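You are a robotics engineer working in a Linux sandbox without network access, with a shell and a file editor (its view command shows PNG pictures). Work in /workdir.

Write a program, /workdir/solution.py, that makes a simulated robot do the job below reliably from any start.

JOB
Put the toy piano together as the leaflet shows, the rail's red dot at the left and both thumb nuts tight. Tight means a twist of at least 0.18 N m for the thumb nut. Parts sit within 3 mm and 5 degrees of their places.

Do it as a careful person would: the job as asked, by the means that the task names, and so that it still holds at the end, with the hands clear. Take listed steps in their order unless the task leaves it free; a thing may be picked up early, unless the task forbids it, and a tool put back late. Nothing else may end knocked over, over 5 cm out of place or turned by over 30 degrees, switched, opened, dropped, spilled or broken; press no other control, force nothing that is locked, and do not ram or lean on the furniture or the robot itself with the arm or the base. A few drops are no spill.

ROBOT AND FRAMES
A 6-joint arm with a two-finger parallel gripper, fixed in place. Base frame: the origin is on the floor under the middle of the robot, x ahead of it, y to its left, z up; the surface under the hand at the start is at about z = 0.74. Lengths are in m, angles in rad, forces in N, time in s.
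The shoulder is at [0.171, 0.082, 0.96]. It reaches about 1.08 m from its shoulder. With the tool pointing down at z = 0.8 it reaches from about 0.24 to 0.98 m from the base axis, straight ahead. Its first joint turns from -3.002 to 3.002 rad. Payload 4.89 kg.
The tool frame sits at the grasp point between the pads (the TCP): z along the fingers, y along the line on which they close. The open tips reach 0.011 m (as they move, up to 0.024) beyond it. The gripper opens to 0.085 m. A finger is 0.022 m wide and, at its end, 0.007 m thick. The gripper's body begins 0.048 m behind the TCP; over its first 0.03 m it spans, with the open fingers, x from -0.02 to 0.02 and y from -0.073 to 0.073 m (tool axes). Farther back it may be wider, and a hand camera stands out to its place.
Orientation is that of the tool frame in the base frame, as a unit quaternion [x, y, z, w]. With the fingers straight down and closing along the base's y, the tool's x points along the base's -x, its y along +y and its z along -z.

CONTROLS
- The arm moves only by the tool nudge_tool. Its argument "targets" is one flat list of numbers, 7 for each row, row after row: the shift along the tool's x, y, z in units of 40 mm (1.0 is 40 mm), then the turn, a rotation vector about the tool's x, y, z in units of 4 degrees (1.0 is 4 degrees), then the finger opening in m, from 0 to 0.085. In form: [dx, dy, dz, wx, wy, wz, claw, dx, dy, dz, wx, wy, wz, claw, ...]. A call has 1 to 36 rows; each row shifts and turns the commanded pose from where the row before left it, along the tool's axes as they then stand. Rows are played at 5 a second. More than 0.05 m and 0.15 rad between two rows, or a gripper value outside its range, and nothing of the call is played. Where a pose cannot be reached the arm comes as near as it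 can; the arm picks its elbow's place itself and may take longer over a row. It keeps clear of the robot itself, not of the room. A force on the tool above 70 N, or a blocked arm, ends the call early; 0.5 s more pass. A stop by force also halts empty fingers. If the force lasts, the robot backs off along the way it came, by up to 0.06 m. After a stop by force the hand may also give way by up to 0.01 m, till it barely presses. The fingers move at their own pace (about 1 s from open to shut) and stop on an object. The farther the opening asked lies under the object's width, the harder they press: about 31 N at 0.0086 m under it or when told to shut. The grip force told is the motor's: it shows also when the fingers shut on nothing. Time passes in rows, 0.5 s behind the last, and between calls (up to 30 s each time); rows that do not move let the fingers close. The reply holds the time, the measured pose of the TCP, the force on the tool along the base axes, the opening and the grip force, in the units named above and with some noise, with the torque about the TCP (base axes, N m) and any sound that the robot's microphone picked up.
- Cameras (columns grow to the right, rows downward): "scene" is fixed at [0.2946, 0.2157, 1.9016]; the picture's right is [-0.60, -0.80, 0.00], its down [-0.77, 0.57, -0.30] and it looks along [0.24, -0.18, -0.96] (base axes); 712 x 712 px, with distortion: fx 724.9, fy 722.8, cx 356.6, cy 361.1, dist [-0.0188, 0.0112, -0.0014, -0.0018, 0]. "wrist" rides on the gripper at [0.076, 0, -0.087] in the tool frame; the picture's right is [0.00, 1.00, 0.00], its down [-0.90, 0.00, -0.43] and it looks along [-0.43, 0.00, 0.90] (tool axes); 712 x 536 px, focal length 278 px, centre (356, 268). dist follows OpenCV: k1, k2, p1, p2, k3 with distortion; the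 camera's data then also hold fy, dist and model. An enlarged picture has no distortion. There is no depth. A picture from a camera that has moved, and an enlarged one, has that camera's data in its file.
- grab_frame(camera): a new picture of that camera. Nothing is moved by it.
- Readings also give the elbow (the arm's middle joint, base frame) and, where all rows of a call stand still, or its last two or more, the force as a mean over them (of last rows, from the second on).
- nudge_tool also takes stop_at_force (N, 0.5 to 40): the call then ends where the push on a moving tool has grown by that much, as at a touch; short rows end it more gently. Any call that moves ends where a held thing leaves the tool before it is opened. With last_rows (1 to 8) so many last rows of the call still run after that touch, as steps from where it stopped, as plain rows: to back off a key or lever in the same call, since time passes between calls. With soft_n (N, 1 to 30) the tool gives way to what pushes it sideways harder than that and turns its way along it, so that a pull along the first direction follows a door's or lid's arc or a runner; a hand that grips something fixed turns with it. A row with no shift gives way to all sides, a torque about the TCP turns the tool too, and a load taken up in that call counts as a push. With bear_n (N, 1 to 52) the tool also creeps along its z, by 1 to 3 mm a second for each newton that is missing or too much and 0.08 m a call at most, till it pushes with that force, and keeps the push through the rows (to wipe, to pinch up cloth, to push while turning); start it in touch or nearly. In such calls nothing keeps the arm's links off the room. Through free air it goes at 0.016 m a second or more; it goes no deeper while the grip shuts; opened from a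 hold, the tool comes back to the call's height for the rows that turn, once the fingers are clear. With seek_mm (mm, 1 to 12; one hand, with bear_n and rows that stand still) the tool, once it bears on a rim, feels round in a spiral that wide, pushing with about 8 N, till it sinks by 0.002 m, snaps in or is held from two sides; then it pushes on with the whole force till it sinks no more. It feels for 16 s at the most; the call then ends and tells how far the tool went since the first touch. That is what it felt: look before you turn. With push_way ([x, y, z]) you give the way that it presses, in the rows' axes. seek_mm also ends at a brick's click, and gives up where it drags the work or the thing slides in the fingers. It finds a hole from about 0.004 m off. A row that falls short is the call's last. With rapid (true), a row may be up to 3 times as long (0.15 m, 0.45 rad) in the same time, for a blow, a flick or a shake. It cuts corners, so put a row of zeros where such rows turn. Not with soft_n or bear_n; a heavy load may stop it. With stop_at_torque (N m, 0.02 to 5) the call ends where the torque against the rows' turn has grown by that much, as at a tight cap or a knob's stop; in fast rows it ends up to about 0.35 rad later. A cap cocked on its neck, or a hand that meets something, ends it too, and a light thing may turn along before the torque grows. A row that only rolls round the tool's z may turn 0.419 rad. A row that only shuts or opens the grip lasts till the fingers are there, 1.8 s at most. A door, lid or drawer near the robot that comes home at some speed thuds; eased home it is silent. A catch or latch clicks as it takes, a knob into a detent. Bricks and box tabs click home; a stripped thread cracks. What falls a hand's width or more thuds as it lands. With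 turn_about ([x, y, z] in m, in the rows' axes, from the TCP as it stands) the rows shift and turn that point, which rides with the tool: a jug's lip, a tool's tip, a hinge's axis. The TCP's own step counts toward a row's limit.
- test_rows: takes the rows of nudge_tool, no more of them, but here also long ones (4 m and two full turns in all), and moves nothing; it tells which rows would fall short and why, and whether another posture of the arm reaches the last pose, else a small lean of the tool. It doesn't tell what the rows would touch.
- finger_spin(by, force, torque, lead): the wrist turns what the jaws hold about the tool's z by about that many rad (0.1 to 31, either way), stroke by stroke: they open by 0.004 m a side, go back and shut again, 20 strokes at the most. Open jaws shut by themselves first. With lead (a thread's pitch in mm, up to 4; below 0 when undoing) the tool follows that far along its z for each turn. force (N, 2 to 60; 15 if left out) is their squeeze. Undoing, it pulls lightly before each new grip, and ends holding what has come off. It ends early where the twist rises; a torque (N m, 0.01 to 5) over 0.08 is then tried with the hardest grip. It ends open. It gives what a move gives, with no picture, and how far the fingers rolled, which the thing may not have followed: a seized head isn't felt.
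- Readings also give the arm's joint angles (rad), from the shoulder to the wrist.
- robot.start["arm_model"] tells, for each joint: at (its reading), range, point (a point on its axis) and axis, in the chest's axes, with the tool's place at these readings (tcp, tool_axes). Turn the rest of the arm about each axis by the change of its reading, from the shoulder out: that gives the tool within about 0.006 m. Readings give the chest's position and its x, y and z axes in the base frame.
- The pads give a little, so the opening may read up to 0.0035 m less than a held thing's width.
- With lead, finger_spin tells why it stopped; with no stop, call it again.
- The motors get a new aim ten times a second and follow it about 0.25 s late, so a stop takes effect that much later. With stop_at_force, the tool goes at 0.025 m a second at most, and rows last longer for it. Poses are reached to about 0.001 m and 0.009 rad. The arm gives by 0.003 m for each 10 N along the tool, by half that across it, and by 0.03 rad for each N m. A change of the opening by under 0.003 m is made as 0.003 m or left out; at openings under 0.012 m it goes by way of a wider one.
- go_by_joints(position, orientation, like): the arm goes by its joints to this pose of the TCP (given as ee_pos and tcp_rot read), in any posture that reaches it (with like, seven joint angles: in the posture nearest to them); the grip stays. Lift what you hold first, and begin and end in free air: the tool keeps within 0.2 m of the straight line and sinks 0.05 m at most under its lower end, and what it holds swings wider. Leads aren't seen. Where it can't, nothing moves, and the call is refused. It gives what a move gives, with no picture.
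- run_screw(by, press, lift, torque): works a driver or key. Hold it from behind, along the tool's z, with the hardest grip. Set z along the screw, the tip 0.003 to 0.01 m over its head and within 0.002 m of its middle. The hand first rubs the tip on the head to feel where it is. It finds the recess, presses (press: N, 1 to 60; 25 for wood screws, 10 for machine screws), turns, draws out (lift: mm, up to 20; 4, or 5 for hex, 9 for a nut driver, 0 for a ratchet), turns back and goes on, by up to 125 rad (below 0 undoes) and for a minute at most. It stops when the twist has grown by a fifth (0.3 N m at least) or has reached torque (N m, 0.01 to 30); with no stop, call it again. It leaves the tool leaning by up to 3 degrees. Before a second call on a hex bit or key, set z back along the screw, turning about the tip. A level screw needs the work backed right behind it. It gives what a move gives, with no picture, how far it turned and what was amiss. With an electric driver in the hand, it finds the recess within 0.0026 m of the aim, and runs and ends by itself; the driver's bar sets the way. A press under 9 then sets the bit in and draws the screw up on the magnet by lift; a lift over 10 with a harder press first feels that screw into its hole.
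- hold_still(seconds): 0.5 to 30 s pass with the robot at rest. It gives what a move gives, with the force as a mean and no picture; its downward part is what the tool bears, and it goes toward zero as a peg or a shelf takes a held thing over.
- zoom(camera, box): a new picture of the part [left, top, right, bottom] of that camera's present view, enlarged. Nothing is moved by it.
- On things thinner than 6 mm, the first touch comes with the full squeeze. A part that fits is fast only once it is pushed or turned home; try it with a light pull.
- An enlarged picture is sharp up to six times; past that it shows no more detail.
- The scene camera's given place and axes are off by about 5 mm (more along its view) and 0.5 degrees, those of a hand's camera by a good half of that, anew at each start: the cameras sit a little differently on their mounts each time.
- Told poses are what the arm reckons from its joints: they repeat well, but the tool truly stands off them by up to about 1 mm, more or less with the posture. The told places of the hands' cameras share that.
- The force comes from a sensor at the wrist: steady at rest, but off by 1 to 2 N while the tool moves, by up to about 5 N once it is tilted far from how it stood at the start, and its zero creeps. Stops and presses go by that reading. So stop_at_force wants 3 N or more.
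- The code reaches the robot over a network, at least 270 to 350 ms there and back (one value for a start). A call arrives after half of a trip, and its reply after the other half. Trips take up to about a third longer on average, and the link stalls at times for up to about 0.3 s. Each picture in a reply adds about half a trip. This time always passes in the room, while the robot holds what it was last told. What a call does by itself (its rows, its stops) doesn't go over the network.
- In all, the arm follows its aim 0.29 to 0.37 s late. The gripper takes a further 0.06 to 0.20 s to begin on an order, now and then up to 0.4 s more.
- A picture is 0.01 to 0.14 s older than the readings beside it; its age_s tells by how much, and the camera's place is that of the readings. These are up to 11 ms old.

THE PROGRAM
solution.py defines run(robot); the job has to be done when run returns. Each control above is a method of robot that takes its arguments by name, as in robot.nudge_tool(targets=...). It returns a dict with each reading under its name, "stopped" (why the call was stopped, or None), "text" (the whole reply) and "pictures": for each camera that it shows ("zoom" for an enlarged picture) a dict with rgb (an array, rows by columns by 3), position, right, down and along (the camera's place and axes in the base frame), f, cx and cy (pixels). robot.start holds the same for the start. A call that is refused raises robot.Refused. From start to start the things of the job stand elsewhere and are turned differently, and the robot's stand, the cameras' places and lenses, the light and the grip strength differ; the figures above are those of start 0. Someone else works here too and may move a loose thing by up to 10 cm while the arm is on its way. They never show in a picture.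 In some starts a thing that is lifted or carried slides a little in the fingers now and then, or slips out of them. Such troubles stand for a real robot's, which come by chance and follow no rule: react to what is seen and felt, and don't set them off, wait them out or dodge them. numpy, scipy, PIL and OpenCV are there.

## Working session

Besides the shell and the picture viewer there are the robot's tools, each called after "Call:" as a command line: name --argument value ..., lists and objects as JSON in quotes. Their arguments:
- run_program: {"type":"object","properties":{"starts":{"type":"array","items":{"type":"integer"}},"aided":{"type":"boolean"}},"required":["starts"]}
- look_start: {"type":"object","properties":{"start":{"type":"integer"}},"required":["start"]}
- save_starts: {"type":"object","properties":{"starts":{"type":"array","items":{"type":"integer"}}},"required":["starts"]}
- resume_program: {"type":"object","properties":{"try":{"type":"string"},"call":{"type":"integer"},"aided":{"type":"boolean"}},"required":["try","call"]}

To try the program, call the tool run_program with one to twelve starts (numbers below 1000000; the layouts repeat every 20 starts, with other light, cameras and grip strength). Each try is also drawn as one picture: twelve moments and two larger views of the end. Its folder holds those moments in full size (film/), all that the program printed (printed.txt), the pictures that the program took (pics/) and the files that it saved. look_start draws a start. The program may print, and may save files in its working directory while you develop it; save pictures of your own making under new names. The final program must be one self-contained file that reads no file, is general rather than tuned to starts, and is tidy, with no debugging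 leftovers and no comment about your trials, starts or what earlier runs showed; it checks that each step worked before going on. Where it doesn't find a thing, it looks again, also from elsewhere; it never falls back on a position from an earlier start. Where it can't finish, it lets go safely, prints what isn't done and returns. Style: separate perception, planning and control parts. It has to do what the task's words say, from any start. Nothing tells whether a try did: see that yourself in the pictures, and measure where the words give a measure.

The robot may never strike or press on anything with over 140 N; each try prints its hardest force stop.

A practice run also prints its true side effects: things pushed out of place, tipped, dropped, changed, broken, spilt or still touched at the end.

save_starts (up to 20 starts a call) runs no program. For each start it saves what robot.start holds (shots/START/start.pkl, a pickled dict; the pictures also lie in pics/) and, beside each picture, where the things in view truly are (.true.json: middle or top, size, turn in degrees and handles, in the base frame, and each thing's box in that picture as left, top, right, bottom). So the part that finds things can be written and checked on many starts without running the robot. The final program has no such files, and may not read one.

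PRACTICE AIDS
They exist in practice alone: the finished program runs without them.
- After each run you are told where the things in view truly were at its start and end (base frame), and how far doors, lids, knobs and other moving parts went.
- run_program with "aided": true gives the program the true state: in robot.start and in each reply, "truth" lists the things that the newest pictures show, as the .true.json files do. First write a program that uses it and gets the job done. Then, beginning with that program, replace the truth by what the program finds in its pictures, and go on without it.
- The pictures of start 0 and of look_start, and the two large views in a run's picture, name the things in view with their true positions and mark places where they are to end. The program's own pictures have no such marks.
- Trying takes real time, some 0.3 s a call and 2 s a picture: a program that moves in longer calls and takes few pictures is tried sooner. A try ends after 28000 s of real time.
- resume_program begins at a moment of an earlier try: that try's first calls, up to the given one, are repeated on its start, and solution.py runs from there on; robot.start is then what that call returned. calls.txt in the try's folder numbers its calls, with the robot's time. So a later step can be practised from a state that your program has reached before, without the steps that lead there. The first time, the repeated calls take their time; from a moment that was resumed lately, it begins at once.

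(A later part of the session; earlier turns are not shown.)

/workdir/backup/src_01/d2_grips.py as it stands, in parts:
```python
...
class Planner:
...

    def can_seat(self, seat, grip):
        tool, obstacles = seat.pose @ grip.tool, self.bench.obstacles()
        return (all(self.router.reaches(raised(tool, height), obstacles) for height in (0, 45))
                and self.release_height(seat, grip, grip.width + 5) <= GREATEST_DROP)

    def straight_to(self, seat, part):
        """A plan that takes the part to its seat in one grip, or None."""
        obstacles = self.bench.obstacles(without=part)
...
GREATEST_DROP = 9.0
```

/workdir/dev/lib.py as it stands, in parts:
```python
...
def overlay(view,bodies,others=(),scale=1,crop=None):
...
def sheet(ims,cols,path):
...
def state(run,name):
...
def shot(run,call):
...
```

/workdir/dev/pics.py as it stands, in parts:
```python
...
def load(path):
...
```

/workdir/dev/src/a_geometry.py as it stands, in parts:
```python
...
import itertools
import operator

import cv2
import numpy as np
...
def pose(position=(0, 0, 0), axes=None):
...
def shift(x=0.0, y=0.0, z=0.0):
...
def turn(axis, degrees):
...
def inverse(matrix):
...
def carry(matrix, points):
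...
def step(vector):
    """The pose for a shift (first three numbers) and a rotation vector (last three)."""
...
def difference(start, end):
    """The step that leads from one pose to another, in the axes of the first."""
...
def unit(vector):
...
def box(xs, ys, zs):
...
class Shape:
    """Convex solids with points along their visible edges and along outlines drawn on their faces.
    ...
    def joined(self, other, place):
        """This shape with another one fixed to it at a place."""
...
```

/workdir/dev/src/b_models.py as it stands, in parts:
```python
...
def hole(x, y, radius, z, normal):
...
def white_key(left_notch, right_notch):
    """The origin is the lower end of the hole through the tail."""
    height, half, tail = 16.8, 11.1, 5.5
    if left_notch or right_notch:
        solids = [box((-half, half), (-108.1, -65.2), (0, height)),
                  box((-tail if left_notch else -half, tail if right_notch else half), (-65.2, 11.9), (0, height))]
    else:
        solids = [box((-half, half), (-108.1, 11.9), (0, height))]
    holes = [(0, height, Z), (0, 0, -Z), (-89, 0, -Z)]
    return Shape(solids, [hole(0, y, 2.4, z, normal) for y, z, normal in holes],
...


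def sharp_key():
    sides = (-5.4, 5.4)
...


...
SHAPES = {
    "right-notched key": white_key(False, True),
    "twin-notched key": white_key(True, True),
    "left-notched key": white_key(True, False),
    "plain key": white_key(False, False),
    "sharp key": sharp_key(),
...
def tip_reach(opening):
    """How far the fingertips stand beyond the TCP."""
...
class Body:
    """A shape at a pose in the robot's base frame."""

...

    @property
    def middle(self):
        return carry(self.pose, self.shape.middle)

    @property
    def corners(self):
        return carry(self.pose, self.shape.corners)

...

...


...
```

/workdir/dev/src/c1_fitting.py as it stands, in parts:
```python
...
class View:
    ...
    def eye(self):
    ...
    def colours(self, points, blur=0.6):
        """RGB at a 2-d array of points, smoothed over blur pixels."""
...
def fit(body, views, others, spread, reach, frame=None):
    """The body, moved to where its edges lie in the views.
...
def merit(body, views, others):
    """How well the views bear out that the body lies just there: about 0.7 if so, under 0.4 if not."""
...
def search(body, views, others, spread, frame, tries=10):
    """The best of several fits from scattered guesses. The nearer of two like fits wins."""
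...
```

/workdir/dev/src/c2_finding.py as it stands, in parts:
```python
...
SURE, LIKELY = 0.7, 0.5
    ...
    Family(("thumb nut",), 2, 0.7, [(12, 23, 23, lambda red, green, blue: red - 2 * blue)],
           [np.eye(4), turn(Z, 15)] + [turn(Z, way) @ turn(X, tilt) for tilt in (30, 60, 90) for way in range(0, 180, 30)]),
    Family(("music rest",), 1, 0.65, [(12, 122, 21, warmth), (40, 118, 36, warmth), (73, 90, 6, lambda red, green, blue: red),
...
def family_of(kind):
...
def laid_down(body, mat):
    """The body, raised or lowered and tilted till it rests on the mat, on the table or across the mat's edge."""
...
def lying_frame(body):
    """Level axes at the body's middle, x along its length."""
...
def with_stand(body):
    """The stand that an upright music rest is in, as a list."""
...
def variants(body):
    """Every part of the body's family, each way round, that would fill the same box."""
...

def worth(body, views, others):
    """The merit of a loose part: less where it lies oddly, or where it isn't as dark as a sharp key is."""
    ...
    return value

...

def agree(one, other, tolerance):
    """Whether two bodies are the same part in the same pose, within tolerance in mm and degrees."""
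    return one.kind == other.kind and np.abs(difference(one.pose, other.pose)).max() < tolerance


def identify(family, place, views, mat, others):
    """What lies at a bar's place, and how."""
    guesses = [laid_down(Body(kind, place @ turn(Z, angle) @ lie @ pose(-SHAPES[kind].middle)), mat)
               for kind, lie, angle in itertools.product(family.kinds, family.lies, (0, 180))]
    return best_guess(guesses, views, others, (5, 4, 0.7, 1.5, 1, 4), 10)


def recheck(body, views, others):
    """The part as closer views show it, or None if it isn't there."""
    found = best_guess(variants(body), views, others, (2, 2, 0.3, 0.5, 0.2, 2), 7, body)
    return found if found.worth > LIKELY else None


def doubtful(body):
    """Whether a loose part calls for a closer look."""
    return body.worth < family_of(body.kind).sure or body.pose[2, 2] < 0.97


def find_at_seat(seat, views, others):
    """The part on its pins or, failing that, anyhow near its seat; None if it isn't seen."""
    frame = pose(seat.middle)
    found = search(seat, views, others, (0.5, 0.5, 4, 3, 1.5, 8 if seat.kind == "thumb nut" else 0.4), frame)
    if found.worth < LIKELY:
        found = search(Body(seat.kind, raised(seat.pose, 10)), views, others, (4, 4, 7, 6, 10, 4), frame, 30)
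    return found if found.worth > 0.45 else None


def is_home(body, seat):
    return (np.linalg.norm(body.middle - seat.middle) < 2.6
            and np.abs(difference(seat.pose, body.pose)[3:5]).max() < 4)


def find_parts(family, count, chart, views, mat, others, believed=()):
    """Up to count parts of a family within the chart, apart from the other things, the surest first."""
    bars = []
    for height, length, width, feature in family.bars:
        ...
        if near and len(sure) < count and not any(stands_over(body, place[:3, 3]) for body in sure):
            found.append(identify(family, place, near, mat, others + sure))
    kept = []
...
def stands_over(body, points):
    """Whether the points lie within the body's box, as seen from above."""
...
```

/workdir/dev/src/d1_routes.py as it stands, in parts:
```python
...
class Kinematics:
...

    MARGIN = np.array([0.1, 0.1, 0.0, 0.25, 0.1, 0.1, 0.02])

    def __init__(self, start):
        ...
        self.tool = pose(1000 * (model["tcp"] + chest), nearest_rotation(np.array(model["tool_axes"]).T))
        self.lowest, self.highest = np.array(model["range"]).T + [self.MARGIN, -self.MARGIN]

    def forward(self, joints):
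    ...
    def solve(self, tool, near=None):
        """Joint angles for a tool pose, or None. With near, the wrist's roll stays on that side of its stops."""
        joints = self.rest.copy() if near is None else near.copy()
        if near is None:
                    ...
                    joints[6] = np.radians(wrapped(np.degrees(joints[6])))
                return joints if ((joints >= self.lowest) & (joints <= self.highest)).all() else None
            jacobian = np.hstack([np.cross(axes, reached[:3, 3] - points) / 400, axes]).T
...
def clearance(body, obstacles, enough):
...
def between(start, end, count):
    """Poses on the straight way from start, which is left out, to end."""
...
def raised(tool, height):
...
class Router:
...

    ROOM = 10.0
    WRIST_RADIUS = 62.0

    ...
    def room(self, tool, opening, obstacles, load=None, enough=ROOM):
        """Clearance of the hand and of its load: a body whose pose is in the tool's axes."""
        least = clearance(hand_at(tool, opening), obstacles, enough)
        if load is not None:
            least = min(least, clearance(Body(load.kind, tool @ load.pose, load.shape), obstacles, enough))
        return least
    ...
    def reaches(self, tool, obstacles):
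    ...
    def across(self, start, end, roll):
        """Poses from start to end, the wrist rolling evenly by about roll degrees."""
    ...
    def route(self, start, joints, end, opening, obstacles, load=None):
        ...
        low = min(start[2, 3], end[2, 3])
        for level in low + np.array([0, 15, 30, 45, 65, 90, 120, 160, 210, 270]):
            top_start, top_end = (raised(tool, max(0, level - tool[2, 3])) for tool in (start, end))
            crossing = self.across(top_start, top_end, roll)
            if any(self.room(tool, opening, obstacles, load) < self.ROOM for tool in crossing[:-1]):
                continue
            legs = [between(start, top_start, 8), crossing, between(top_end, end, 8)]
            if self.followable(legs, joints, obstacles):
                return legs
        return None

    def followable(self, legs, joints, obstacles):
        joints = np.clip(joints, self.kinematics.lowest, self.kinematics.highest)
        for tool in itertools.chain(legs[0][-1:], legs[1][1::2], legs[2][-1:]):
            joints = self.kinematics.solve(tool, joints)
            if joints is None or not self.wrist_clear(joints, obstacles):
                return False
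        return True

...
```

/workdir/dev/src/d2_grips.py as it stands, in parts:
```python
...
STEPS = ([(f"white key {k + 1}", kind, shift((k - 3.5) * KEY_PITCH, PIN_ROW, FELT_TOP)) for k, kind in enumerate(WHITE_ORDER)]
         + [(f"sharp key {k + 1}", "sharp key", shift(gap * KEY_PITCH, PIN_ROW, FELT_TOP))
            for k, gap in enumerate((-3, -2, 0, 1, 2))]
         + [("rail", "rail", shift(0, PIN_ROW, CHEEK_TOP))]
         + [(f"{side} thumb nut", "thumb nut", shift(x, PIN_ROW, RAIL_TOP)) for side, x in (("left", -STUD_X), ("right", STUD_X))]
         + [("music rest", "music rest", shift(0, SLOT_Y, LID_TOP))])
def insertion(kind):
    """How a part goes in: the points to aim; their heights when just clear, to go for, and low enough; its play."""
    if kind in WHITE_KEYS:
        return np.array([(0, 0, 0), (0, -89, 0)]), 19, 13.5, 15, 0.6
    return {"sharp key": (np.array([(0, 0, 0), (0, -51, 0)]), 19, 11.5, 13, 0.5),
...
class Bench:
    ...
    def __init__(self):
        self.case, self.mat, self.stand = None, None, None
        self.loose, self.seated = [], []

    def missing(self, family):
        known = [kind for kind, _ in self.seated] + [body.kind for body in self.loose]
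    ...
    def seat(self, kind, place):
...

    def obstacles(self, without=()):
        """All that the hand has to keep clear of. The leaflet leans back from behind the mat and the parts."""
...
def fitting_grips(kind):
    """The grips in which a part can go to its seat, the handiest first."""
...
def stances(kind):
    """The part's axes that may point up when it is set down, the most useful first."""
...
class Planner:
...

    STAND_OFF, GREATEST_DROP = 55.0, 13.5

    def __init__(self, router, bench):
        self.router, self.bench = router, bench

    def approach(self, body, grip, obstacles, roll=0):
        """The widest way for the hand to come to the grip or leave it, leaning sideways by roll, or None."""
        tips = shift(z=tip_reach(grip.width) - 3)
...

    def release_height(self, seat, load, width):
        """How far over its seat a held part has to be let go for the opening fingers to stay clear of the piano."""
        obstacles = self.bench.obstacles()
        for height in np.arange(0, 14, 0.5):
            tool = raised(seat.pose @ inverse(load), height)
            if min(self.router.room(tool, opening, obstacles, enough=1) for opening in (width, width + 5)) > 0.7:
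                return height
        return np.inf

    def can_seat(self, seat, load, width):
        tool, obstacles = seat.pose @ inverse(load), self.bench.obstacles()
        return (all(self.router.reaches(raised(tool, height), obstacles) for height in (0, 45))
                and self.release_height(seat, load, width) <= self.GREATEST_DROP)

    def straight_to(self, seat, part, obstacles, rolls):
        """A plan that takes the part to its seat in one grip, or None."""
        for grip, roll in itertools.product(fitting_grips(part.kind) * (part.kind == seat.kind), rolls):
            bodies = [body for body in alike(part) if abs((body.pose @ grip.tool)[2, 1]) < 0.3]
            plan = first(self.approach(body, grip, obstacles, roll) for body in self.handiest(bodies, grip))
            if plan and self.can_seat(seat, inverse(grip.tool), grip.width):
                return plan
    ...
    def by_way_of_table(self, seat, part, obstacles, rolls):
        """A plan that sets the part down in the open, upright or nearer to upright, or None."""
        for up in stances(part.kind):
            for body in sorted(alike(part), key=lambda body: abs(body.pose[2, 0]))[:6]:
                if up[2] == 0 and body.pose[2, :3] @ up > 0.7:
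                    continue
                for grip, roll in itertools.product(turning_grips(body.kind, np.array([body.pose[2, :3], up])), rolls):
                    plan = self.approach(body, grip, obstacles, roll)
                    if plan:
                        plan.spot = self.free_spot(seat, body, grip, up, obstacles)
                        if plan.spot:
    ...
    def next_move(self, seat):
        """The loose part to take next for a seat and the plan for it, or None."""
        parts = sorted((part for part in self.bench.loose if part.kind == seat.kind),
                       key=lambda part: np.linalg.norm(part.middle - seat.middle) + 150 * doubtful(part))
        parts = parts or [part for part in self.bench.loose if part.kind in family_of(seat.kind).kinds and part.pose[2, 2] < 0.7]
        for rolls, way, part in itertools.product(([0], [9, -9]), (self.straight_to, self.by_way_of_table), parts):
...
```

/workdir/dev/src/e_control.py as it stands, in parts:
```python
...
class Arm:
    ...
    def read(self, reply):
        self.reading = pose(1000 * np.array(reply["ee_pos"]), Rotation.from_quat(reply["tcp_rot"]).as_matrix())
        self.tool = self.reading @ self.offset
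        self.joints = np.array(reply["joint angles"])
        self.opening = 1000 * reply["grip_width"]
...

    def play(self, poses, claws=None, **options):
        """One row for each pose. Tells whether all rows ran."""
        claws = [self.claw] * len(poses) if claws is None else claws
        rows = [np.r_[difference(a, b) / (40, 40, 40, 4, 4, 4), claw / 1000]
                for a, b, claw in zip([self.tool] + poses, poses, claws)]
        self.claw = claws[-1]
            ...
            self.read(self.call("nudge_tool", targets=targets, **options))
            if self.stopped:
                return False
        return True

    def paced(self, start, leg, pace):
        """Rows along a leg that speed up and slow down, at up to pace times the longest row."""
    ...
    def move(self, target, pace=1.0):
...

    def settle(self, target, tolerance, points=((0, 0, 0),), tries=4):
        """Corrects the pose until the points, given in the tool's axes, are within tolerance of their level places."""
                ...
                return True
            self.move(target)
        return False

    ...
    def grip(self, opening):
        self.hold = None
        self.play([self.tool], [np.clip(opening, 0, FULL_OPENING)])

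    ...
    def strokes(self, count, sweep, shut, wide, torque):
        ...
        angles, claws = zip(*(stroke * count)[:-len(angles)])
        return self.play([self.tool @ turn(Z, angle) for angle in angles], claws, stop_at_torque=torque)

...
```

```bash
cd /workdir/dev; python3 - <<'EOF'
p='src/b_models.py'; s=open(p).read()
a=s.index("    height, half, tail = 16.8"); b=s.index("def sharp_key")
s=s[:a]+'''    height, half, tail, front, back = 16.8, 11.25, 5.65, -108.2, 12.15
    if left_notch or right_notch:
        solids = [box((-half, half), (front, -65.05), (0, height)),
                  box((-tail if left_notch else -half, tail if right_notch else half), (-65.05, back), (0, height))]
    else:
        solids = [box((-half, half), (front, back), (0, height))]
    holes = [(0, height, Z), (0, 0, -Z), (-89, 0, -Z)]
    return Shape(solids, [hole(0, y, 2.25, z, normal) for y, z, normal in holes],
                 [((0, y, z), (0, y - 7, z), normal) for y, z, normal in holes])


'''+s[b:]
open(p,'w').write(s)
EOF
cat > /tmp/t3.py <<'EOF'
exec(open('/workdir/dev/lib.py').read())
import re
def nums(s): return np.array([float(x) for x in s.split()])
run=sys.argv[1]; d=glob.glob(f'/workdir/runs/{run}*')[0]
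L=open(d+'/notes.txt').read().split('\n'); shots=sorted(int(re.findall(r'shot_(\d+)',f)[0]) for f in glob.glob(d+'/shot_*.pkl'))
out=[];step_=None;count=0
for i,l in enumerate(L):
    m=re.match(r'(\d+) == (.*)',l)
    if m: step_=[s for s in STEPS if s[0]==m.group(2)][0]; count=0
    m=re.match(r'(\d+)   held (0\.\d+)',l)
    if not m or ' case ' not in L[i+1]+L[i+2]: continue
    c=int(m.group(1)); low=[x for x in L[i:i+12] if '  low' in x]; count+=1
    if not low or count>7: continue
    low=low[0]; lc=int(low.split()[0]); nxt=[s for s in shots if s>lc]
    if not nxt: continue
    b,v=shot(run,c); b2=state(run,nxt[0]); name,kind,place=step_
    shape=SHAPES['case']
    for k,p in b.seated: shape=shape.joined(SHAPES[k],p)
    held=Body(kind,v.tool@(b2.load or b.load).pose) 
    piano=fit(Body('case',b.case.pose,shape),[v],[held],(1.5,1.5,.3,.02,.02,.3),4); mer=merit(piano,[v],[held])
    wrong=max(merit(fit(Body('case',b.case.pose@s,shape),[v],[held],(1.5,1.5,.3,.02,.02,.3),4),[v],[held]) for s in (shift(9,9),shift(-8,0),shift(0,-9)))
    holes=insertion(kind)[0]; off=nums(re.search(r'\[(.*?)\]',low).group(1)).reshape(-1,3)
    rel=carry(inverse(piano.pose@place)@b2.case.pose@place,holes+off)-holes
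    extra=''
    if kind=='sharp key':
        nb=[(k,p) for k,p in b.seated if abs(p[0,3]-place[0,3])<13]
        pair=SHAPES[nb[0][0]].joined(SHAPES[nb[1][0]],inverse(nb[0][1])@nb[1][1])
        P=Body('x',piano.pose@nb[0][1],pair); F=fit(P,[v],[held],(.4,.3,.02,.02,.02,.3),2,piano.pose@place@shift(y=-30))
        extra='nb %.2f '%merit(F,[v],[held])+str(difference(piano.pose@place@shift(y=-30),F.pose@inverse(P.pose)@piano.pose@place@shift(y=-30))[[0,1,5]].round(1))
    out.append(f"{run[-3:]} {c} {name[0]}{name[-1]} {mer:.2f} {wrong:.2f} {low.split()[4]:5} new {rel[0,0]:5.1f} {rel[-1,0]:5.1f} {rel[:,1].mean():5.1f} z {rel[:,2].mean():5.1f} {extra}")
print('\n'.join(out))
EOF
for k in 205 207 208 210 213 216 219; do echo $k; done | OMP_NUM_THREADS=1 xargs -P2 -I{} sh -c 'python3 /tmp/t3.py 020_start{} > /tmp/o3_{}.txt'; cat /tmp/o3_2{05,07,13,16}.txt | grep -E " s[1-5] " | sort -k6,6 -k1,2n | awk '$6=="True" || ($8*$8<0.5 && $9*$9<0.7)' | cut -c1-90; cat /tmp/o3_*.txt | grep -v -E " s[1-5] " | awk '{k=$3; n[k]++; m[k]=m[k]" "$4"/"$5} END{for(k in n) print k,m[k]}' | sort | cut -c1-150;  cat /tmp/o3_*.txt | grep -E " w[1-8] " | awk '$6=="False" || $12>14.3'
```

```text
205 256 s3 0.72 0.39 False new   0.7   0.6   0.1 z  14.2 nb 0.73 [-0.2  0.  -0. ]
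205 308 s4 0.69 0.37 False new   0.3   0.5   0.2 z  14.9 nb 0.76 [ 0.1 -0.1  0.1]
205 344 s5 0.67 0.35 False new   0.5   0.6   0.9 z  15.7 nb 0.84 [0.  0.1 0. ]
205 367 s5 0.68 0.33 False new  -0.3   0.2   1.1 z  17.1 nb 0.87 [0. 0. 0.]
205 379 s5 0.66 0.32 False new   0.4   0.4   1.0 z  17.4 nb 0.86 [0. 0. 0.]
205 416 s5 0.65 0.32 False new   0.0  -0.1   1.6 z  17.4 nb 0.86 [0.2 0.  0.1]
207 220 s1 0.79 0.43 False new  -0.1  -0.1   0.7 z  17.5 nb 0.84 [-0.2 -0.  -0.1]
207 283 s2 0.81 0.44 False new  -0.2   0.2   0.0 z  16.3 nb 0.82 [-0.1  0.  -0.2]
207 303 s2 0.81 0.43 False new   0.3   0.8  -0.7 z  16.4 nb 0.82 [-0.1  0.  -0.1]
207 366 s3 0.67 0.40 False new   0.3   0.5   0.2 z  15.9 nb 0.67 [ 0.1 -0.1 -0.1]
207 511 s5 0.62 0.36 False new  -0.6  -0.7  -0.7 z  15.8 nb 0.83 [-0. -0. -0.]
213 258 s4 0.71 0.38 False new   0.2   0.1   0.3 z  14.8 nb 0.82 [0.1 0.1 0. ]
213 283 s5 0.70 0.37 False new  -0.5  -0.8   0.9 z  16.4 nb 0.82 [0.2 0.1 0.1]
216 395 s4 0.69 0.38 False new   0.3   0.5   1.2 z  17.9 nb 0.84 [-0.2  0.   0. ]
216 408 s4 0.68 0.37 False new  -0.2   0.0   0.2 z  17.0 nb 0.83 [-0.1  0.  -0. ]
216 488 s4 0.71 0.36 False new   0.4   0.6   1.0 z  16.9 nb 0.84 [-0.   0.1 -0. ]
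205 221 s1 0.77 0.37 True  new  -0.4  -0.4   0.6 z  11.0 nb 0.72 [-0.  -0.1  0.1]
205 239 s2 0.77 0.40 True  new  -0.1   0.1   0.7 z  10.9 nb 0.83 [-0.   0.2  0.1]
205 288 s3 0.71 0.37 True  new   0.5   0.7   0.3 z  10.9 nb 0.54 [-0.2 -0.2 -0.1]
205 327 s4 0.68 0.34 True  new   1.0   1.1   0.0 z  10.3 nb 0.84 [ 0.2 -0.1  0.1]
207 237 s1 0.79 0.43 True  new  -0.9  -1.0  -0.7 z  11.1 nb 0.80 [-0.2  0.  -0.1]
207 441 s3 0.68 0.40 True  new   0.2   0.3  -0.2 z  10.7 nb 0.71 [ 0.1  0.1 -0.1]
207 465 s4 0.63 0.39 True  new  -0.6  -0.6  -0.1 z  11.2 nb 0.77 [-0.3  0.  -0.2]
207 524 s5 0.63 0.37 True  new  -0.3  -0.5  -0.5 z  11.9 nb 0.76 [ 0.  -0.   0.1]
213 208 s1 0.83 0.42 True  new   0.1  -0.0   0.6 z  11.7 nb 0.85 [ 0.  -0.  -0.1]
213 225 s2 0.82 0.41 True  new  -0.6  -0.7   0.3 z  10.9 nb 0.84 [-0.1 -0.2  0.1]
213 242 s3 0.72 0.38 True  new  -0.3  -0.1   0.4 z  11.7 nb 0.77 [-0.1  0.  -0.1]
213 302 s5 0.68 0.36 True  new   0.7   0.3   0.5 z  11.3 nb 0.86 [0.3 0.1 0.1]
216 324 s1 0.83 0.44 True  new  -0.2  -0.1   0.1 z  11.4 nb 0.87 [-0.3  0.1 -0. ]
216 341 s2 0.82 0.43 True  new   0.2   0.2   0.3 z  11.2 nb 0.85 [0. 0. 0.]
216 363 s3 0.70 0.39 True  new   0.3   0.2   0.3 z  10.6 nb 0.75 [ 0.   0.2 -0. ]
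216 822 s5 0.64 0.37 True  new  -0.9  -0.8   0.3 z  11.1 nb 0.84 [-0.1 -0.   0.1]
lt  0.23/0.12 0.27/0.17 0.29/0.18 0.29/0.16 0.27/0.18 0.23/0.17 0.23/0.17 0.22/0.17 0.23/0.17 0.22/0.17
mt  0.68/0.42
rl  0.72/0.46 0.69/0.45 0.72/0.45 0.67/0.43
rt  0.19/0.09 0.30/0.15
w1  0.48/0.32 0.47/0.31 0.53/0.37 0.45/0.35 0.45/0.34 0.51/0.33 0.46/0.33 0.50/0.33
w2  0.64/0.44 0.64/0.45 0.64/0.48 0.62/0.46 0.65/0.51 0.68/0.51
w3  0.63/0.45 0.63/0.48 0.66/0.51 0.69/0.52 0.69/0.49 0.68/0.49
w4  0.63/0.43 0.68/0.48 0.68/0.51 0.70/0.50 0.71/0.51 0.66/0.46
w5  0.68/0.46 0.66/0.49 0.67/0.49 0.67/0.52 0.74/0.52 0.69/0.46
w6  0.66/0.45 0.68/0.48 0.62/0.46 0.67/0.44 0.70/0.49 0.65/0.46
w7  0.68/0.45 0.68/0.45 0.62/0.43 0.68/0.46 0.66/0.45
w8  0.64/0.43 0.65/0.44 0.63/0.41 0.70/0.43 0.64/0.45
205 128 w5 0.68 0.46 True  new   0.1   0.1  -0.0 z  14.4 
205 200 w8 0.64 0.43 True  new   0.7   0.3   0.2 z  14.5 
207 80 w2 0.64 0.45 True  new  -0.1  -0.3  -0.2 z  15.0 
207 98 w3 0.63 0.48 True  new  -0.4   0.0   0.2 z  14.6 
207 114 w4 0.68 0.48 True  new   1.9   2.4  -0.2 z  14.7 
207 144 w6 0.68 0.48 True  new   1.9   2.3   0.2 z  14.4 
208 145 w2 0.64 0.48 True  new   0.1   0.2  -0.2 z  14.6 
210 82 w1 0.45 0.35 True  new  -0.2   0.8   0.1 z  15.6 
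210 145 w4 0.70 0.50 True  new  -0.8  -0.0  -0.3 z  15.1 
213 151 w6 0.70 0.49 True  new   0.1   0.3  -0.1 z  14.6 
216 87 w1 0.51 0.33 True  new  -0.1  -0.5  -0.1 z  14.9 
216 98 w1 0.46 0.33 True  new   1.4   1.7  -0.3 z  15.4 
216 145 w3 0.68 0.49 True  new   0.2   0.0  -0.1 z  14.6 
216 277 w7 0.66 0.45 True  new  -0.2   0.0  -0.2 z  14.5 
219 93 w1 0.50 0.33 True  new   1.9   1.6  -0.3 z  15.4 
```

```bash
cd /workdir/dev; awk '/== sharp key 3/,0' ../runs/020_start202/notes.txt | cut -c1-170 | head -12; grep -h -E "held" ../runs/020*/notes.txt | awk -F'[][]' '{split($2,a," "); if (a[1]^2+a[3]^2>5 || a[5]^2>4) print}' | cut -c1-100; c=$(awk '/== sharp key 3/,0' ../runs/020_start202/notes.txt | grep held | head -1 | cut -d' ' -f1); cat > /tmp/t8.py <<'EOF'
exec(open('/workdir/dev/lib.py').read())
ims=[]
for a in sys.argv[1:]:
    run,c=a.split(':'); b,v=shot(run,int(c)); held=Body(b.load.kind,v.tool@b.load.pose)
    pads=v.tool@shift(z=tip_reach(b.width)-3)
    f=search(held,[v],b.solids(),(2.5,.5,1.5,1.5,3,1),pads); g=search(held,[v],b.solids(),(6,.5,5,2,12,1),pads,24)
    for x in (held,f,g): print(a,round(merit(x,[v],b.solids()),2),difference(pads,x.pose@inverse(held.pose)@pads))
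    v.rgb=(255*(v.rgb/255)**.55).astype(np.uint8)
    ims+=[overlay(v,[x],scale=1.3)[100:,300:640] for x in (held,f,g)]
sheet(ims,6,'/tmp/v.png')
EOF
python3 /tmp/t8.py 020_start202:$c 020_start216:167
```

```text
245 == sharp key 3
247 seen sharp key 0.57 [0.08 0.26 0.03 0.01 0.10 -0.33] None 18.00
249   still 0.66 [0.28 -0.04 0.08 0.07 0.04 0.04]
251 take [0.7 0.0 0.1 0.0 -0.1 -0.0] -0.20 [-0.8 0.3 1.4]
254   held 0.57 [6.3 0.4 2.1 -1.0 3.8 0.9] [-0.7 0.4 1.4]
254   case 0.50 [0.09 0.07 0.02 0.00 -0.00 -0.07]
256   case again 0.64 [0.1 0.5 -0.0 -0.0 -0.0 -0.0]
258    STOP stopped in row 4: the force on the tool changed by as much as was asked; the commanded pose now lies on the row's line, as far along as the tool got
261   low True 3 True [-0.1 -0.5 11.3 0.1 -0.5 11.4] [-1.2 0.8 12.8] [-0.08 -0.22 0.01]
264   check 0.77 [0.1 5.7 19.1 2.4 -5.5 1.0]
270   check again 0.76 [0.4 5.7 19.0 2.2 -5.8 0.9]
270 SETBACK the sharp key isn't home
254   held 0.57 [6.3 0.4 2.1 -1.0 3.8 0.9] [-0.7 0.4 1.4]
483   held 0.84 [-2.3 -0.0 3.4 1.7 1.7 0.8] [0.00 -0.50 -0.30]
82   held 0.87 [0.7 -0.1 -0.5 -0.2 3.7 0.0] [0.10 -0.40 0.10]
98   held 0.89 [0.2 -0.0 -0.8 -0.2 -2.9 -0.1] [0.5 -0.2 -0.6]
167   held again 0.51 [-3.8 -0.0 -3.3 -1.1 -4.6 0.5]
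363   held 0.69 [0.0 -0.3 0.7 0.1 -2.2 0.1] [0.2 0.2 0.9]
020_start202:254 0.28 [ 0. -0. -0. -0. -0. -0.]
020_start202:254 0.57 [ 6.3   0.38  2.07 -0.98  3.79  0.91]
020_start202:254 0.74 [ 0.93  0.12 10.95 -0.83 -1.38  0.08]
020_start216:167 0.28 [ 0.  0.  0. -0. -0. -0.]
020_start216:167 0.5 [-2.66  0.09  0.3   0.3  -2.06 -0.81]
020_start216:167 0.54 [-4.93  0.09 -5.72 -1.12 -6.69  0.49]
```

View /tmp/v.png

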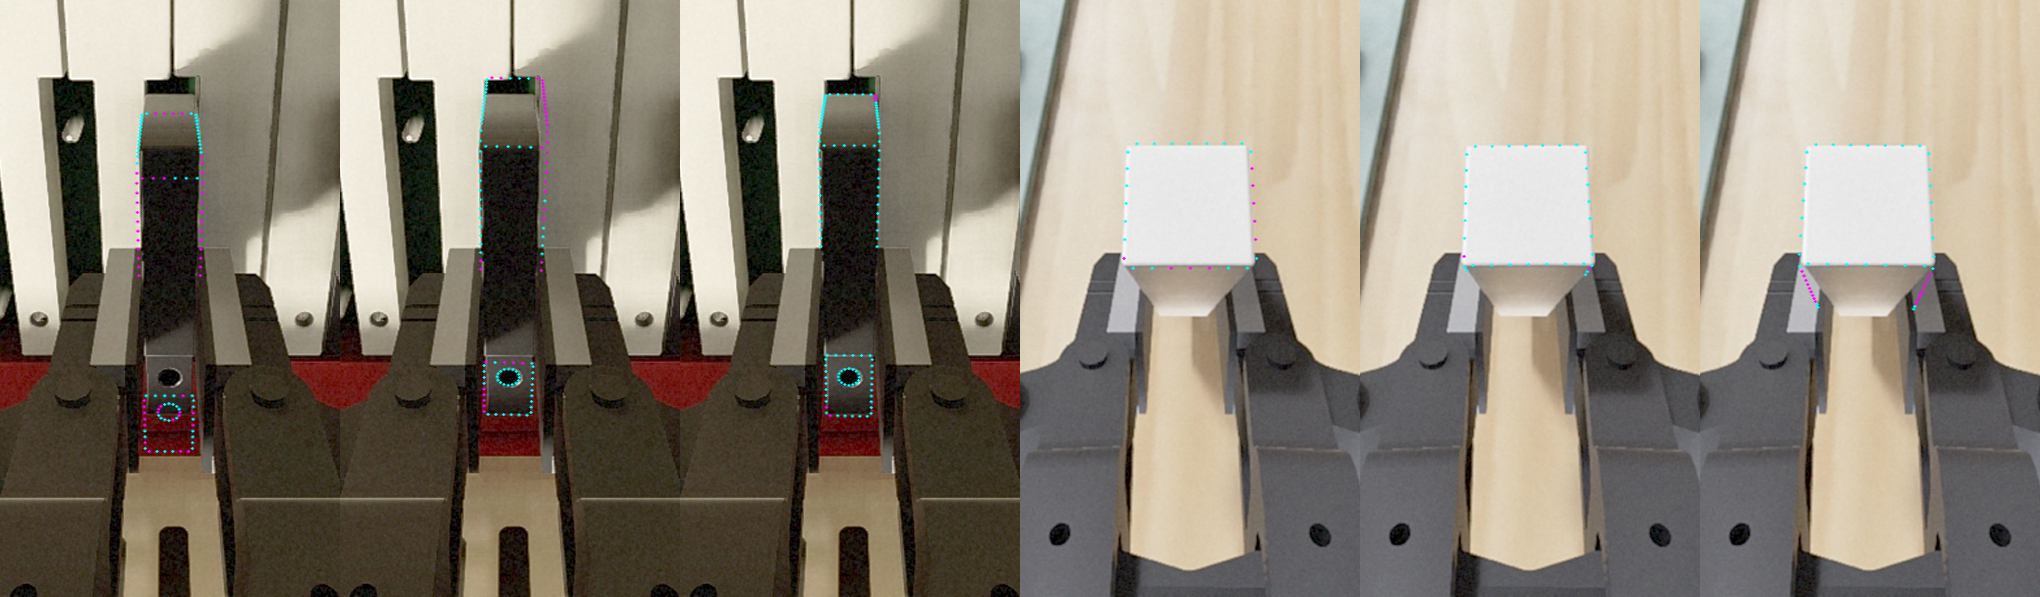

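```bash
cd /workdir/dev; grep -E "^(72[3-9]|73[0-2]) " ../runs/020_start207/trace.txt | cut -c1-250; grep -h -o -E "stopped in row [0-9]+: .*|the arm [a-z ]*" ../runs/020*/trace.txt | sed -E 's/row [0-9]+/row N/; s/\{.*//' | sort | uniq -c; grep -A16 "^729 " ../runs/020_start207/texts.txt | cut -c1-200 | grep -v -E "chest|elbow"; cat x4.py
```

```text
723 nudge_tool 1 [0.00 0.00 0.00] [0.00 0.00 0.00] 16.20 -> [975.9 -232.2 776.8] 26.00 [-0.8 0.6 1.1] [-0.08 -0.08 -0.02] None{}
724 nudge_tool 4 [3.7 0.0 -24.7] [0.00 0.00 0.00] 16.20 -> [976.0 -232.2 801.4] 26.00 [-0.6 1.1 0.5] [-0.17 -0.04 -0.05] None{}
725 nudge_tool 5 [5.9 0.1 -39.6] [0.00 0.00 0.00] 16.20 -> [975.7 -232.9 841.0] 26.00 [-0.8 0.3 0.0] [-0.06 -0.10 -0.04] None{}
726 nudge_tool 36 [-21.0 -0.2 141.0] [0.00 0.00 0.00] 16.20 -> [975.4 -232.1 776.7] 26.00 [-0.5 0.2 1.2] [-0.04 -0.08 -0.02] stopped in row 19: the force on the tool changed by as much as was asked; the commanded pose now lies on the row's line, as f
727 nudge_tool 1 [0.00 0.00 0.00] [0.00 0.00 0.00] 35.20 -> [975.4 -232.1 776.7] 35.20 [-0.6 0.3 0.7] [-0.04 -0.06 -0.01] None{}
728 nudge_tool 5 [0.0 -0.0 -45.0] [0.00 0.00 0.00] 35.20 -> [969.4 -230.6 821.0] 35.20 [-1.0 0.2 0.4] [-0.02 -0.12 -0.03] None{}
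729 nudge_tool 5 [5.9 0.1 -39.6] [0.00 0.00 0.00] 35.20 -> [969.0 -230.6 861.4] 35.20 [-0.50 0.30 0.20] [-0.03 -0.06 -0.04] None{}
730 nudge_tool 5 [5.9 0.1 -39.6] [0.00 0.00 0.00] 35.20 -> [969.3 -230.6 900.8] 35.20 [-0.30 0.40 0.20] [-0.04 -0.04 -0.03] None{}
731 nudge_tool 5 [5.9 0.1 -39.6] [0.00 0.00 0.00] 35.20 -> [967.3 -230.7 940.6] 35.20 [-1.0 0.1 0.3] [-0.01 -0.12 -0.02] None{}
732 nudge_tool 5 [6.1 0.0 -39.5] [0.00 0.00 0.00] 35.20 -> [966.9 -230.7 945.3] 35.20 [-1.2 1.4 0.4] [-0.21 -0.15 -0.05] None{}
    154 stopped in row N: the force on the tool changed by as much as was asked; the commanded pose now lies on the row's line, as far along as the tool got
      8 stopped in row N: the held thing left the tool; the commanded pose is now the measured one
     14 stopped in row N: the torque grew by the amount asked; the commanded pose is now the measured one
729 time: 1450.6
ee_pos: [0.969, -0.2306, 0.8614]
tcp_rot: [0.987, -0.144, 0.073, 0.011]
force: [-0.5, 0.3, 0.2]
torque: [-0.03, -0.06, -0.04]
grip_width: 0.0352
finger_force: 0.0
joint angles: [-0.396, 1.236, 0.0, 0.368, 1.752, 1.555, 3.037]
joints allow a turn about the tool's z of: [0.0, -5.934]
730 time: 1456.4
ee_pos: [0.9693, -0.2306, 0.9008]
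tcp_rot: [0.987, -0.144, 0.073, 0.011]
force: [-0.3, 0.4, 0.2]
torque: [-0.04, -0.04, -0.03]

def run(robot):
    robot = Counting(robot)
    job = Job(robot); job.take_stock(2); dump(job.carrier, 'survey')
    for name, kind, place in STEPS[13:]:
        note('==', name)
        if not job.carry_out(kind, place): break
        dump(job.carrier, len(job.bench.seated))
    job.withdraw()
```

```bash
cd /workdir/dev; python3 - <<'EOF'
def sub(path, old, new, count=1):
    s=open(path).read(); assert s.count(old)>=1, (path, old); open(path,'w').write(s.replace(old,new) if count==0 else s.replace(old,new,count))
sub('src/a_geometry.py','import operator\n','import operator\nimport time\n')
# ---- routes
p='src/d1_routes.py'
sub(p,'''        self.lowest, self.highest = np.array(model["range"]).T + [self.MARGIN, -self.MARGIN]
''','''        self.lowest, self.highest = np.array(model["range"]).T
''')
sub(p,'''    MARGIN = np.array([0.1, 0.1, 0.0, 0.25, 0.1, 0.1, 0.02])''','''    MARGIN = np.array([0.1, 0.1, -0.01, 0.25, 0.1, 0.1, 0.05])''')
sub(p,'''        """Joint angles for a tool pose, or None. With near, the wrist's roll stays on that side of its stops."""
        joints = self.rest.copy() if near is None else near.copy()''','''        """Joint angles for a tool pose, or None. On the way from near, the joints may come closer to their stops."""
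        joints, margin = (self.rest.copy(), self.MARGIN) if near is None else (near.copy(), 0.3 * self.MARGIN - 0.02)''')
sub(p,'''                return joints if ((joints >= self.lowest) & (joints <= self.highest)).all() else None''',
'''                return joints if (np.minimum(joints - self.lowest, self.highest - joints) >= margin).all() else None''')
sub(p,'''        for level in low + np.array([0, 15, 30, 45, 65, 90, 120, 160, 210, 270]):
            top_start, top_end = (raised(tool, max(0, level - tool[2, 3])) for tool in (start, end))
            crossing = self.across(top_start, top_end, roll)
            if any(self.room(tool, opening, obstacles, load) < self.ROOM for tool in crossing[:-1]):
                continue
            legs = [between(start, top_start, 8), crossing, between(top_end, end, 8)]
            if self.followable(legs, joints, obstacles):
                return legs
        return None

    def followable(self, legs, joints, obstacles):
        joints = np.clip(joints, self.kinematics.lowest, self.kinematics.highest)
        for''','''        for level in low + np.array([0, 15, 30, 45, 65, 90, 120, 160, 210, 270]):
            top_start, top_end = self.lifted(start, joints, level), self.lifted(end, goal, level)
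            legs = [between(start, top_start, 8), self.across(top_start, top_end, roll), between(top_end, end, 8)]
            slanting = [tool for leg in legs[::2] if np.ptp([tool[:2, 3] for tool in leg], axis=0).max() > 1 for tool in leg[1:-2]]
            if (all(self.room(tool, opening, obstacles, load) >= self.ROOM for tool in legs[1][:-1] + slanting)
                    and self.followable(legs, joints, obstacles)):
                return legs
        return None

    def lifted(self, tool, joints, level):
        """The pose raised to the level and, at the edge of the reach, drawn in toward the shoulder."""
        inward = unit((self.kinematics.points[0] - tool[:3, 3]) * (1, 1, 0))
        tops = [pose(max(0, level - tool[2, 3]) * (Z + slope * inward)) @ tool for slope in (0, 0.25, 0.5, 0.9)]
        return next((top for top in tops if self.kinematics.solve(top, joints) is not None), tops[0])

    def followable(self, legs, joints, obstacles):
        for''')
sub(p,'''    ROOM = 10.0
''','''    ROOM, SAG = 10.0, 8.0
''')
sub(p,'''        """Clearance of the hand and of its load: a body whose pose is in the tool's axes."""''','''        """Clearance of the hand and of its load, a body posed in the tool's axes that may have slid down a little."""''')
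sub(p,'''clearance(Body(load.kind, tool @ load.pose, load.shape), obstacles, enough))''','''clearance(Body(load.kind, raised(tool @ load.pose, -self.SAG)), obstacles, enough))''')
# ---- control
p='src/e_control.py'
sub(p,'''        self.tool = self.reading @ self.offset
        self.joints''','''        self.tool, self.lead = self.reading @ self.offset, np.eye(4)
        self.joints''')
sub(p,'''    def play(self, poses, claws=None, **options):
        """One row for each pose. Tells whether all rows ran."""''','''    @property
    def aim(self):
        """The pose that the next row starts from. The arm lands with some scatter, so a miss is only half made up for."""
        return self.tool @ self.lead

    def play(self, poses, claws=None, **options):
        """One row for each pose. Tells whether all rows ran."""''')
sub(p,'zip([self.tool] + poses, poses, claws)]','zip([self.aim] + poses, poses, claws)]')
sub(p,'''            if self.stopped:
                return False
        return True''','''            if self.stopped:
                return False
        miss = difference(self.tool, poses[-1])
        self.lead = step(miss / 2 * (np.abs(miss).max() < 1.5))
        return True''')
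sub(p,'self.play([self.tool], [np.clip','self.play([self.aim], [np.clip')
sub(p,'return self.play([self.tool @ turn(Z, angle) for angle in angles], claws, stop_at_torque=torque)','return self.play([self.aim @ turn(Z, angle) for angle in angles], claws, stop_at_torque=torque)')
sub(p,'''            self.move(target)
        return False''','''            self.play([target])
        return False''')
sub(p,"def settle(self, target, tolerance, points=((0, 0, 0),), tries=4):","def settle(self, target, tolerance, points=((0, 0, 0),), tries=3):")
EOF
grep -n "def settle" -A10 src/e_control.py; python3 -c "
import pickle;print(pickle.load(open('/workdir/shots/0/start.pkl','rb'))['arm_model']['range'])"
```

```text
90:    def settle(self, target, tolerance, points=((0, 0, 0),), tries=3):
91-        """Corrects the pose until the points, given in the tool's axes, are within tolerance of their level places."""
92-        for _ in range(tries):
93-            errors = (carry(self.tool, points) - carry(target, points)) * (1, 1, 0.5)
94-            if np.linalg.norm(errors, axis=1).max() < tolerance:
95-                return True
96-            self.play([target])
97-        return False
98-
99-    def feel(self, target, force, stride):
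100-        """Goes straight to the target in short rows. Tells whether it got there without meeting that force."""
[[-2.96706, 2.96706], [-1.65806, 1.95477], [0.0, 0.0], [0.03491, 2.86234], [-1.15192, 4.76475], [-2.96706, 2.96706], [-3.05433, 3.05433]]
```

```bash
cd /workdir/dev; cat /tmp/t7.py /tmp/r7.sh; python3 - <<'EOF'
p='src/c2_finding.py'; s=open(p).read()
a=s.index("def worth(body, views, others):"); b=s.index("def doubtful(body):")
s=s[:a]+'''def agree(one, other, tolerance):
    """Whether two bodies are the same part in the same pose, within tolerance in mm and degrees."""
    return one.kind == other.kind and np.abs(difference(one.pose, other.pose)).max() < tolerance


class Witness:
    """Tells from some views which loose part lies at a place and how, among other things on or beside the mat."""

    def __init__(self, views, others, mat):
        self.views, self.others, self.mat = views, others, mat

    def worth(self, body):
        """The merit, less where the part lies oddly or sinks into something, or isn't as dark as a sharp key is."""
        depth = -clearance(body, [self.mat, Body("table", self.mat.pose), *self.others], 0)
        value = merit(body, self.views, self.others + with_stand(body)) + 0.04 * (body.pose[2, 2] > 0.9)
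        if body.kind == "sharp key":
            inside = carry(body.pose, [[(0, y, 9) for y in range(-55, 10, 5)]])
            shades = [np.median(view.colours(inside)[..., 1]) / np.percentile(view.rgb[..., 1], 75) for view in self.views]
            value -= 0.6 * max(0, min(shades) - 0.2)
        return value - 0.06 * np.clip(depth - 2, 0, 5)

    def best_guess(self, guesses, spread, reach, belief=None):
        """The guess that is borne out best once it is fitted. In doubt, one that agrees with the belief wins."""
        def fitted(guess, scale):
            body = fit(guess, self.views, self.others + with_stand(guess), scale * np.array(spread), scale * reach,
                       lying_frame(guess))
            body.worth = self.worth(body)
            return body

        def score(body):
            return body.worth + 0.04 * (belief is not None and agree(body, belief, 25))

        def best_variant(body):
            return max([body] + [fitted(rival, 0.6) for rival in variants(body) if body.worth > 0.38], key=score)

        best = best_variant(max((fitted(guess, 1) for guess in guesses), key=score))
        if len(self.views) > 1 and 0.38 < best.worth < family_of(best.kind).sure:
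            leaning = self.freely_fitted(best)
            if leaning.worth > max(0.62, best.worth + 0.06):
                return best_variant(leaning)
        return best

    def freely_fitted(self, body):
        """The part, fitted with leave to lean any way."""
        frame = lying_frame(body)
        corners = carry(inverse(frame), body.corners)
        arms = [np.linalg.norm(np.cross(corners, axis), axis=1).max() for axis in (X, Y, Z)]
        found = search(body, self.views, self.others, np.r_[3, 3, 3, np.degrees(5 / np.array(arms))], frame, 14)
        found.worth = self.worth(found)
        return found

    def identify(self, family, place):
        """What lies at a bar's place, and how."""
        guesses = [laid_down(Body(kind, place @ turn(Z, angle) @ lie @ pose(-SHAPES[kind].middle)), self.mat)
                   for kind, lie, angle in itertools.product(family.kinds, family.lies, (0, 180))]
        return self.best_guess(guesses, (5, 4, 0.7, 1.5, 1, 4), 10)

    def recheck(self, body):
        """The part as these views show it, or None if it isn't there."""
        found = self.best_guess(variants(body), (2, 2, 0.3, 0.5, 0.2, 2), 7, body)
        return found if found.worth > LIKELY else None


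'''+s[b:]
s=s.replace("found.append(identify(family, place, near, mat, others + sure))","found.append(Witness(near, others + sure, mat).identify(family, place))")
s=s.replace("[np.eye(4), turn(Z, 15)] + [turn(Z, way)","[np.eye(4), turn(Z, 15), turn(X, 180)] + [turn(Z, way)")
a=s.index("def is_home(")
s=s[:a]+'''def find_in_hand(held, view, others, pads):
    """The held part as the view shows it. If it isn't plainly where it was gripped, it may have slid down or turned."""
    found = search(held, [view], others, (1.5, 0.4, 1, 1, 2, 0.7), pads, 6)
    if found.worth < 0.55 or np.abs(difference(pads, found.pose @ inverse(held.pose) @ pads)).max() > 1.8:
        for slide in (0, 4, 8, 12, 16):
            lower = Body(held.kind, raised(held.pose, -slide))
            rival = search(lower, [view], others, (2, 0.4, 2, 1.2, 6, 1), pads, 8)
            found = rival if rival.worth > found.worth + 0.015 else found
    return found


'''+s[a:]
open(p,'w').write(s)

p='src/d2_grips.py'; s=open(p).read()
def sub(old,new):
    global s
    assert old in s, old
    s=s.replace(old,new,1)
sub("19, 13.5, 15, 0.6","19, 12.8, 14.6, 0.6")
sub('''        self.loose, self.seated = [], []

''','''        self.loose, self.seated, self.outline = [], [], SHAPES["case"]

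    def add_seated(self, kind, place):
        self.seated.append((kind, place))
        self.outline = self.outline.joined(SHAPES[kind], place)

    @property
    def piano(self):
        """The case with all that is seated in it, as one body."""
        return Body("case", self.case.pose, self.outline)

    @property
    def strays(self):
        """The loose parts that lie on the piano."""
        return [part for part in self.loose if stands_over(self.case, part.middle)]

''')
sub('''    def obstacles(self, without=()):''','''    def witness(self, views):
        return Witness(views, self.solids(), self.mat)

    def obstacles(self, without=()):''')
sub('''    STAND_OFF, GREATEST_DROP = 55.0, 13.5

    def __init__(self, router, bench):
        self.router, self.bench = router, bench
''','''    STAND_OFF, GREATEST_DROP = 55.0, 13.5
    PATIENCE = 15.0  # seconds of computing for each way of taking a part

    def __init__(self, router, bench):
        self.router, self.bench = router, bench
        self.final_grips = []
''')
sub('''        obstacles = self.bench.obstacles()
        for height in np.arange(0, 14, 0.5):
            tool = raised(seat.pose @ inverse(load), height)
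            if min(self.router.room(tool, opening, obstacles, enough=1) for opening in (width, width + 5)) > 0.7:
                return height
        return np.inf

    def can_seat(self, seat, load, width):
        tool, obstacles = seat.pose @ inverse(load), self.bench.obstacles()
        return (all(self.router.reaches(raised(tool, height), obstacles) for height in (0, 45))
                and self.release_height(seat, load, width) <= self.GREATEST_DROP)
''','XXX')
a=s.index("    def release_height"); b=s.index("XXX")+3
s=s[:a]+'''    def can_seat(self, seat, grip):
        """Whether the hand can bring a part low enough over its seat in that grip, and open there."""
        tool, obstacles = seat.pose @ grip.tool, self.bench.obstacles(without=self.bench.strays)
        lowest = raised(tool, max(self.GREATEST_DROP if "key" in seat.kind else 0, insertion(seat.kind)[2]))
        return (all(self.router.reaches(raised(tool, height), obstacles) for height in (0, 45))
                and all(self.router.room(lowest, grip.width + wider, obstacles, enough=1) > 0.7 for wider in (0, 5)))
'''+s[b:]
sub('''itertools.product(fitting_grips(part.kind) * (part.kind == seat.kind), rolls):''','''itertools.product(self.final_grips * (part.kind == seat.kind), rolls):''')
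sub('''            if plan and self.can_seat(seat, inverse(grip.tool), grip.width):''','''            if plan:''')
sub('''        for up in stances(part.kind):
            for body in''','''        for up in stances(part.kind):
            deadline = time.process_time() + self.PATIENCE
            for body in''')
sub('''                    plan = self.approach(body, grip, obstacles, roll)
                    if plan:
                        plan.spot''','''                    plan = time.process_time() < deadline and self.approach(body, grip, obstacles, roll)
                    if plan:
                        plan.spot''')
sub('''        parts = sorted((part for part in self.bench.loose if part.kind == seat.kind),
                       key=lambda part: np.linalg.norm(part.middle - seat.middle) + 150 * doubtful(part))
        parts = parts or''','''        self.final_grips = [grip for grip in fitting_grips(seat.kind) if self.can_seat(seat, grip)]
        parts = sorted((part for part in self.bench.loose if part.kind == seat.kind),
                       key=lambda part: np.linalg.norm(part.middle - seat.middle) + 150 * doubtful(part))
        parts = self.bench.strays or parts or''')
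open(p,'w').write(s)
EOF
sed -n '/^class Planner/,$p' src/d2_grips.py | sed -n 22,60p
```

```text
exec(open('/workdir/dev/lib.py').read())
exec(os.environ.get('PRE',''))
for k in map(int,sys.argv[1:]):
    case,views=survey_data(k); t=time.time()
    mat=find_mat(views,case); print('==',k,end='')
    ch=Chart(case.pose,(-580,580),(-340,170),1.5); others=[case]; ws=[]; used=[]
    for fam in FAMILIES:
        found=find_parts(fam,fam.count,ch,views,mat,others)
        if len(found)<fam.count: print('   MISSING',fam.kinds[0])
        ws.append('%.2f'%min([b.worth for b in found]+[1]))
        for b in found:
            T=min(truth(k),key=lambda t:np.linalg.norm(np.array(t['centre'])*1000-b.middle)); d=b.middle-np.array(T['centre'])*1000
            ok=np.abs(d).max()<2.5 and T['name'][:5].replace('key r','rail')==b.kind[:5] and abs(wrapped(heading(b.pose[:3,0])-T['yaw']))<3 or b.kind=='thumb nut' and b.pose[2,2]>.99
            if not ok: print('  %.2f %-18s'%(b.worth,b.kind),carry(inverse(case.pose),b.middle).round(),'up',b.pose[2,:3].round(2),*((T['name'][:8],d.round(1),round(wrapped(heading(b.pose[:3,0])-T['yaw'])),T['tilt']) if np.linalg.norm(d)<15 else ()))
        others+=found
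    print('  ',*ws,round(time.time()-t),'s')
export OMP_NUM_THREADS=1 OPENBLAS_NUM_THREADS=1; (python3 /tmp/t7.py 127 128 135 136 > /tmp/o1 2>&1 &  python3 /tmp/t7.py 109 125 132 102 0 >/tmp/o2 2>&1; wait); cat /tmp/o1 /tmp/o2 | cut -c1-130
            if all(self.router.room(place, opening, [body, *obstacles], enough=2) >= 2 for place in way):
                return Plan(body, grip, tool, opening)
        return None

    def can_seat(self, seat, grip):
        """Whether the hand can bring a part low enough over its seat in that grip, and open there."""
        tool, obstacles = seat.pose @ grip.tool, self.bench.obstacles(without=self.bench.strays)
        lowest = raised(tool, max(self.GREATEST_DROP if "key" in seat.kind else 0, insertion(seat.kind)[2]))
        return (all(self.router.reaches(raised(tool, height), obstacles) for height in (0, 45))
                and all(self.router.room(lowest, grip.width + wider, obstacles, enough=1) > 0.7 for wider in (0, 5)))

    def straight_to(self, seat, part, obstacles, rolls):
        """A plan that takes the part to its seat in one grip, or None."""
        for grip, roll in itertools.product(self.final_grips * (part.kind == seat.kind), rolls):
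            bodies = [body for body in alike(part) if abs((body.pose @ grip.tool)[2, 1]) < 0.3]
            plan = first(self.approach(body, grip, obstacles, roll) for body in self.handiest(bodies, grip))
            if plan:
                return plan
        return None

    def handiest(self, bodies, grip):
        """The poses in the order of how plainly the camera sees the part, and how little the wrist has to turn."""
        def awkwardness(body):
            tool = body.pose @ grip.tool
            eye, outward = carry(tool @ shift(z=-self.STAND_OFF), CAMERA_MOUNT[:3, 3]), unit(tool[:3, 3] * (1, 1, 0))
            hidden = np.any([other.hides(eye, carry(body.pose, body.shape.points[::8]), 0)
                             for other in self.bench.solids() if other.kind != body.kind], axis=0).mean()
            return 8 * hidden + 4 * abs(tool[2, 1]) + tool[:3, 0] @ outward / 4

        return sorted(bodies, key=awkwardness)

    def by_way_of_table(self, seat, part, obstacles, rolls):
        """A plan that sets the part down in the open, upright or nearer to upright, or None."""
        for up in stances(part.kind):
            deadline = time.process_time() + self.PATIENCE
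            for body in sorted(alike(part), key=lambda body: abs(body.pose[2, 0]))[:6]:
                if up[2] == 0 and body.pose[2, :3] @ up > 0.7:
                    continue
                for grip, roll in itertools.product(turning_grips(body.kind, np.array([body.pose[2, :3], up])), rolls):
```

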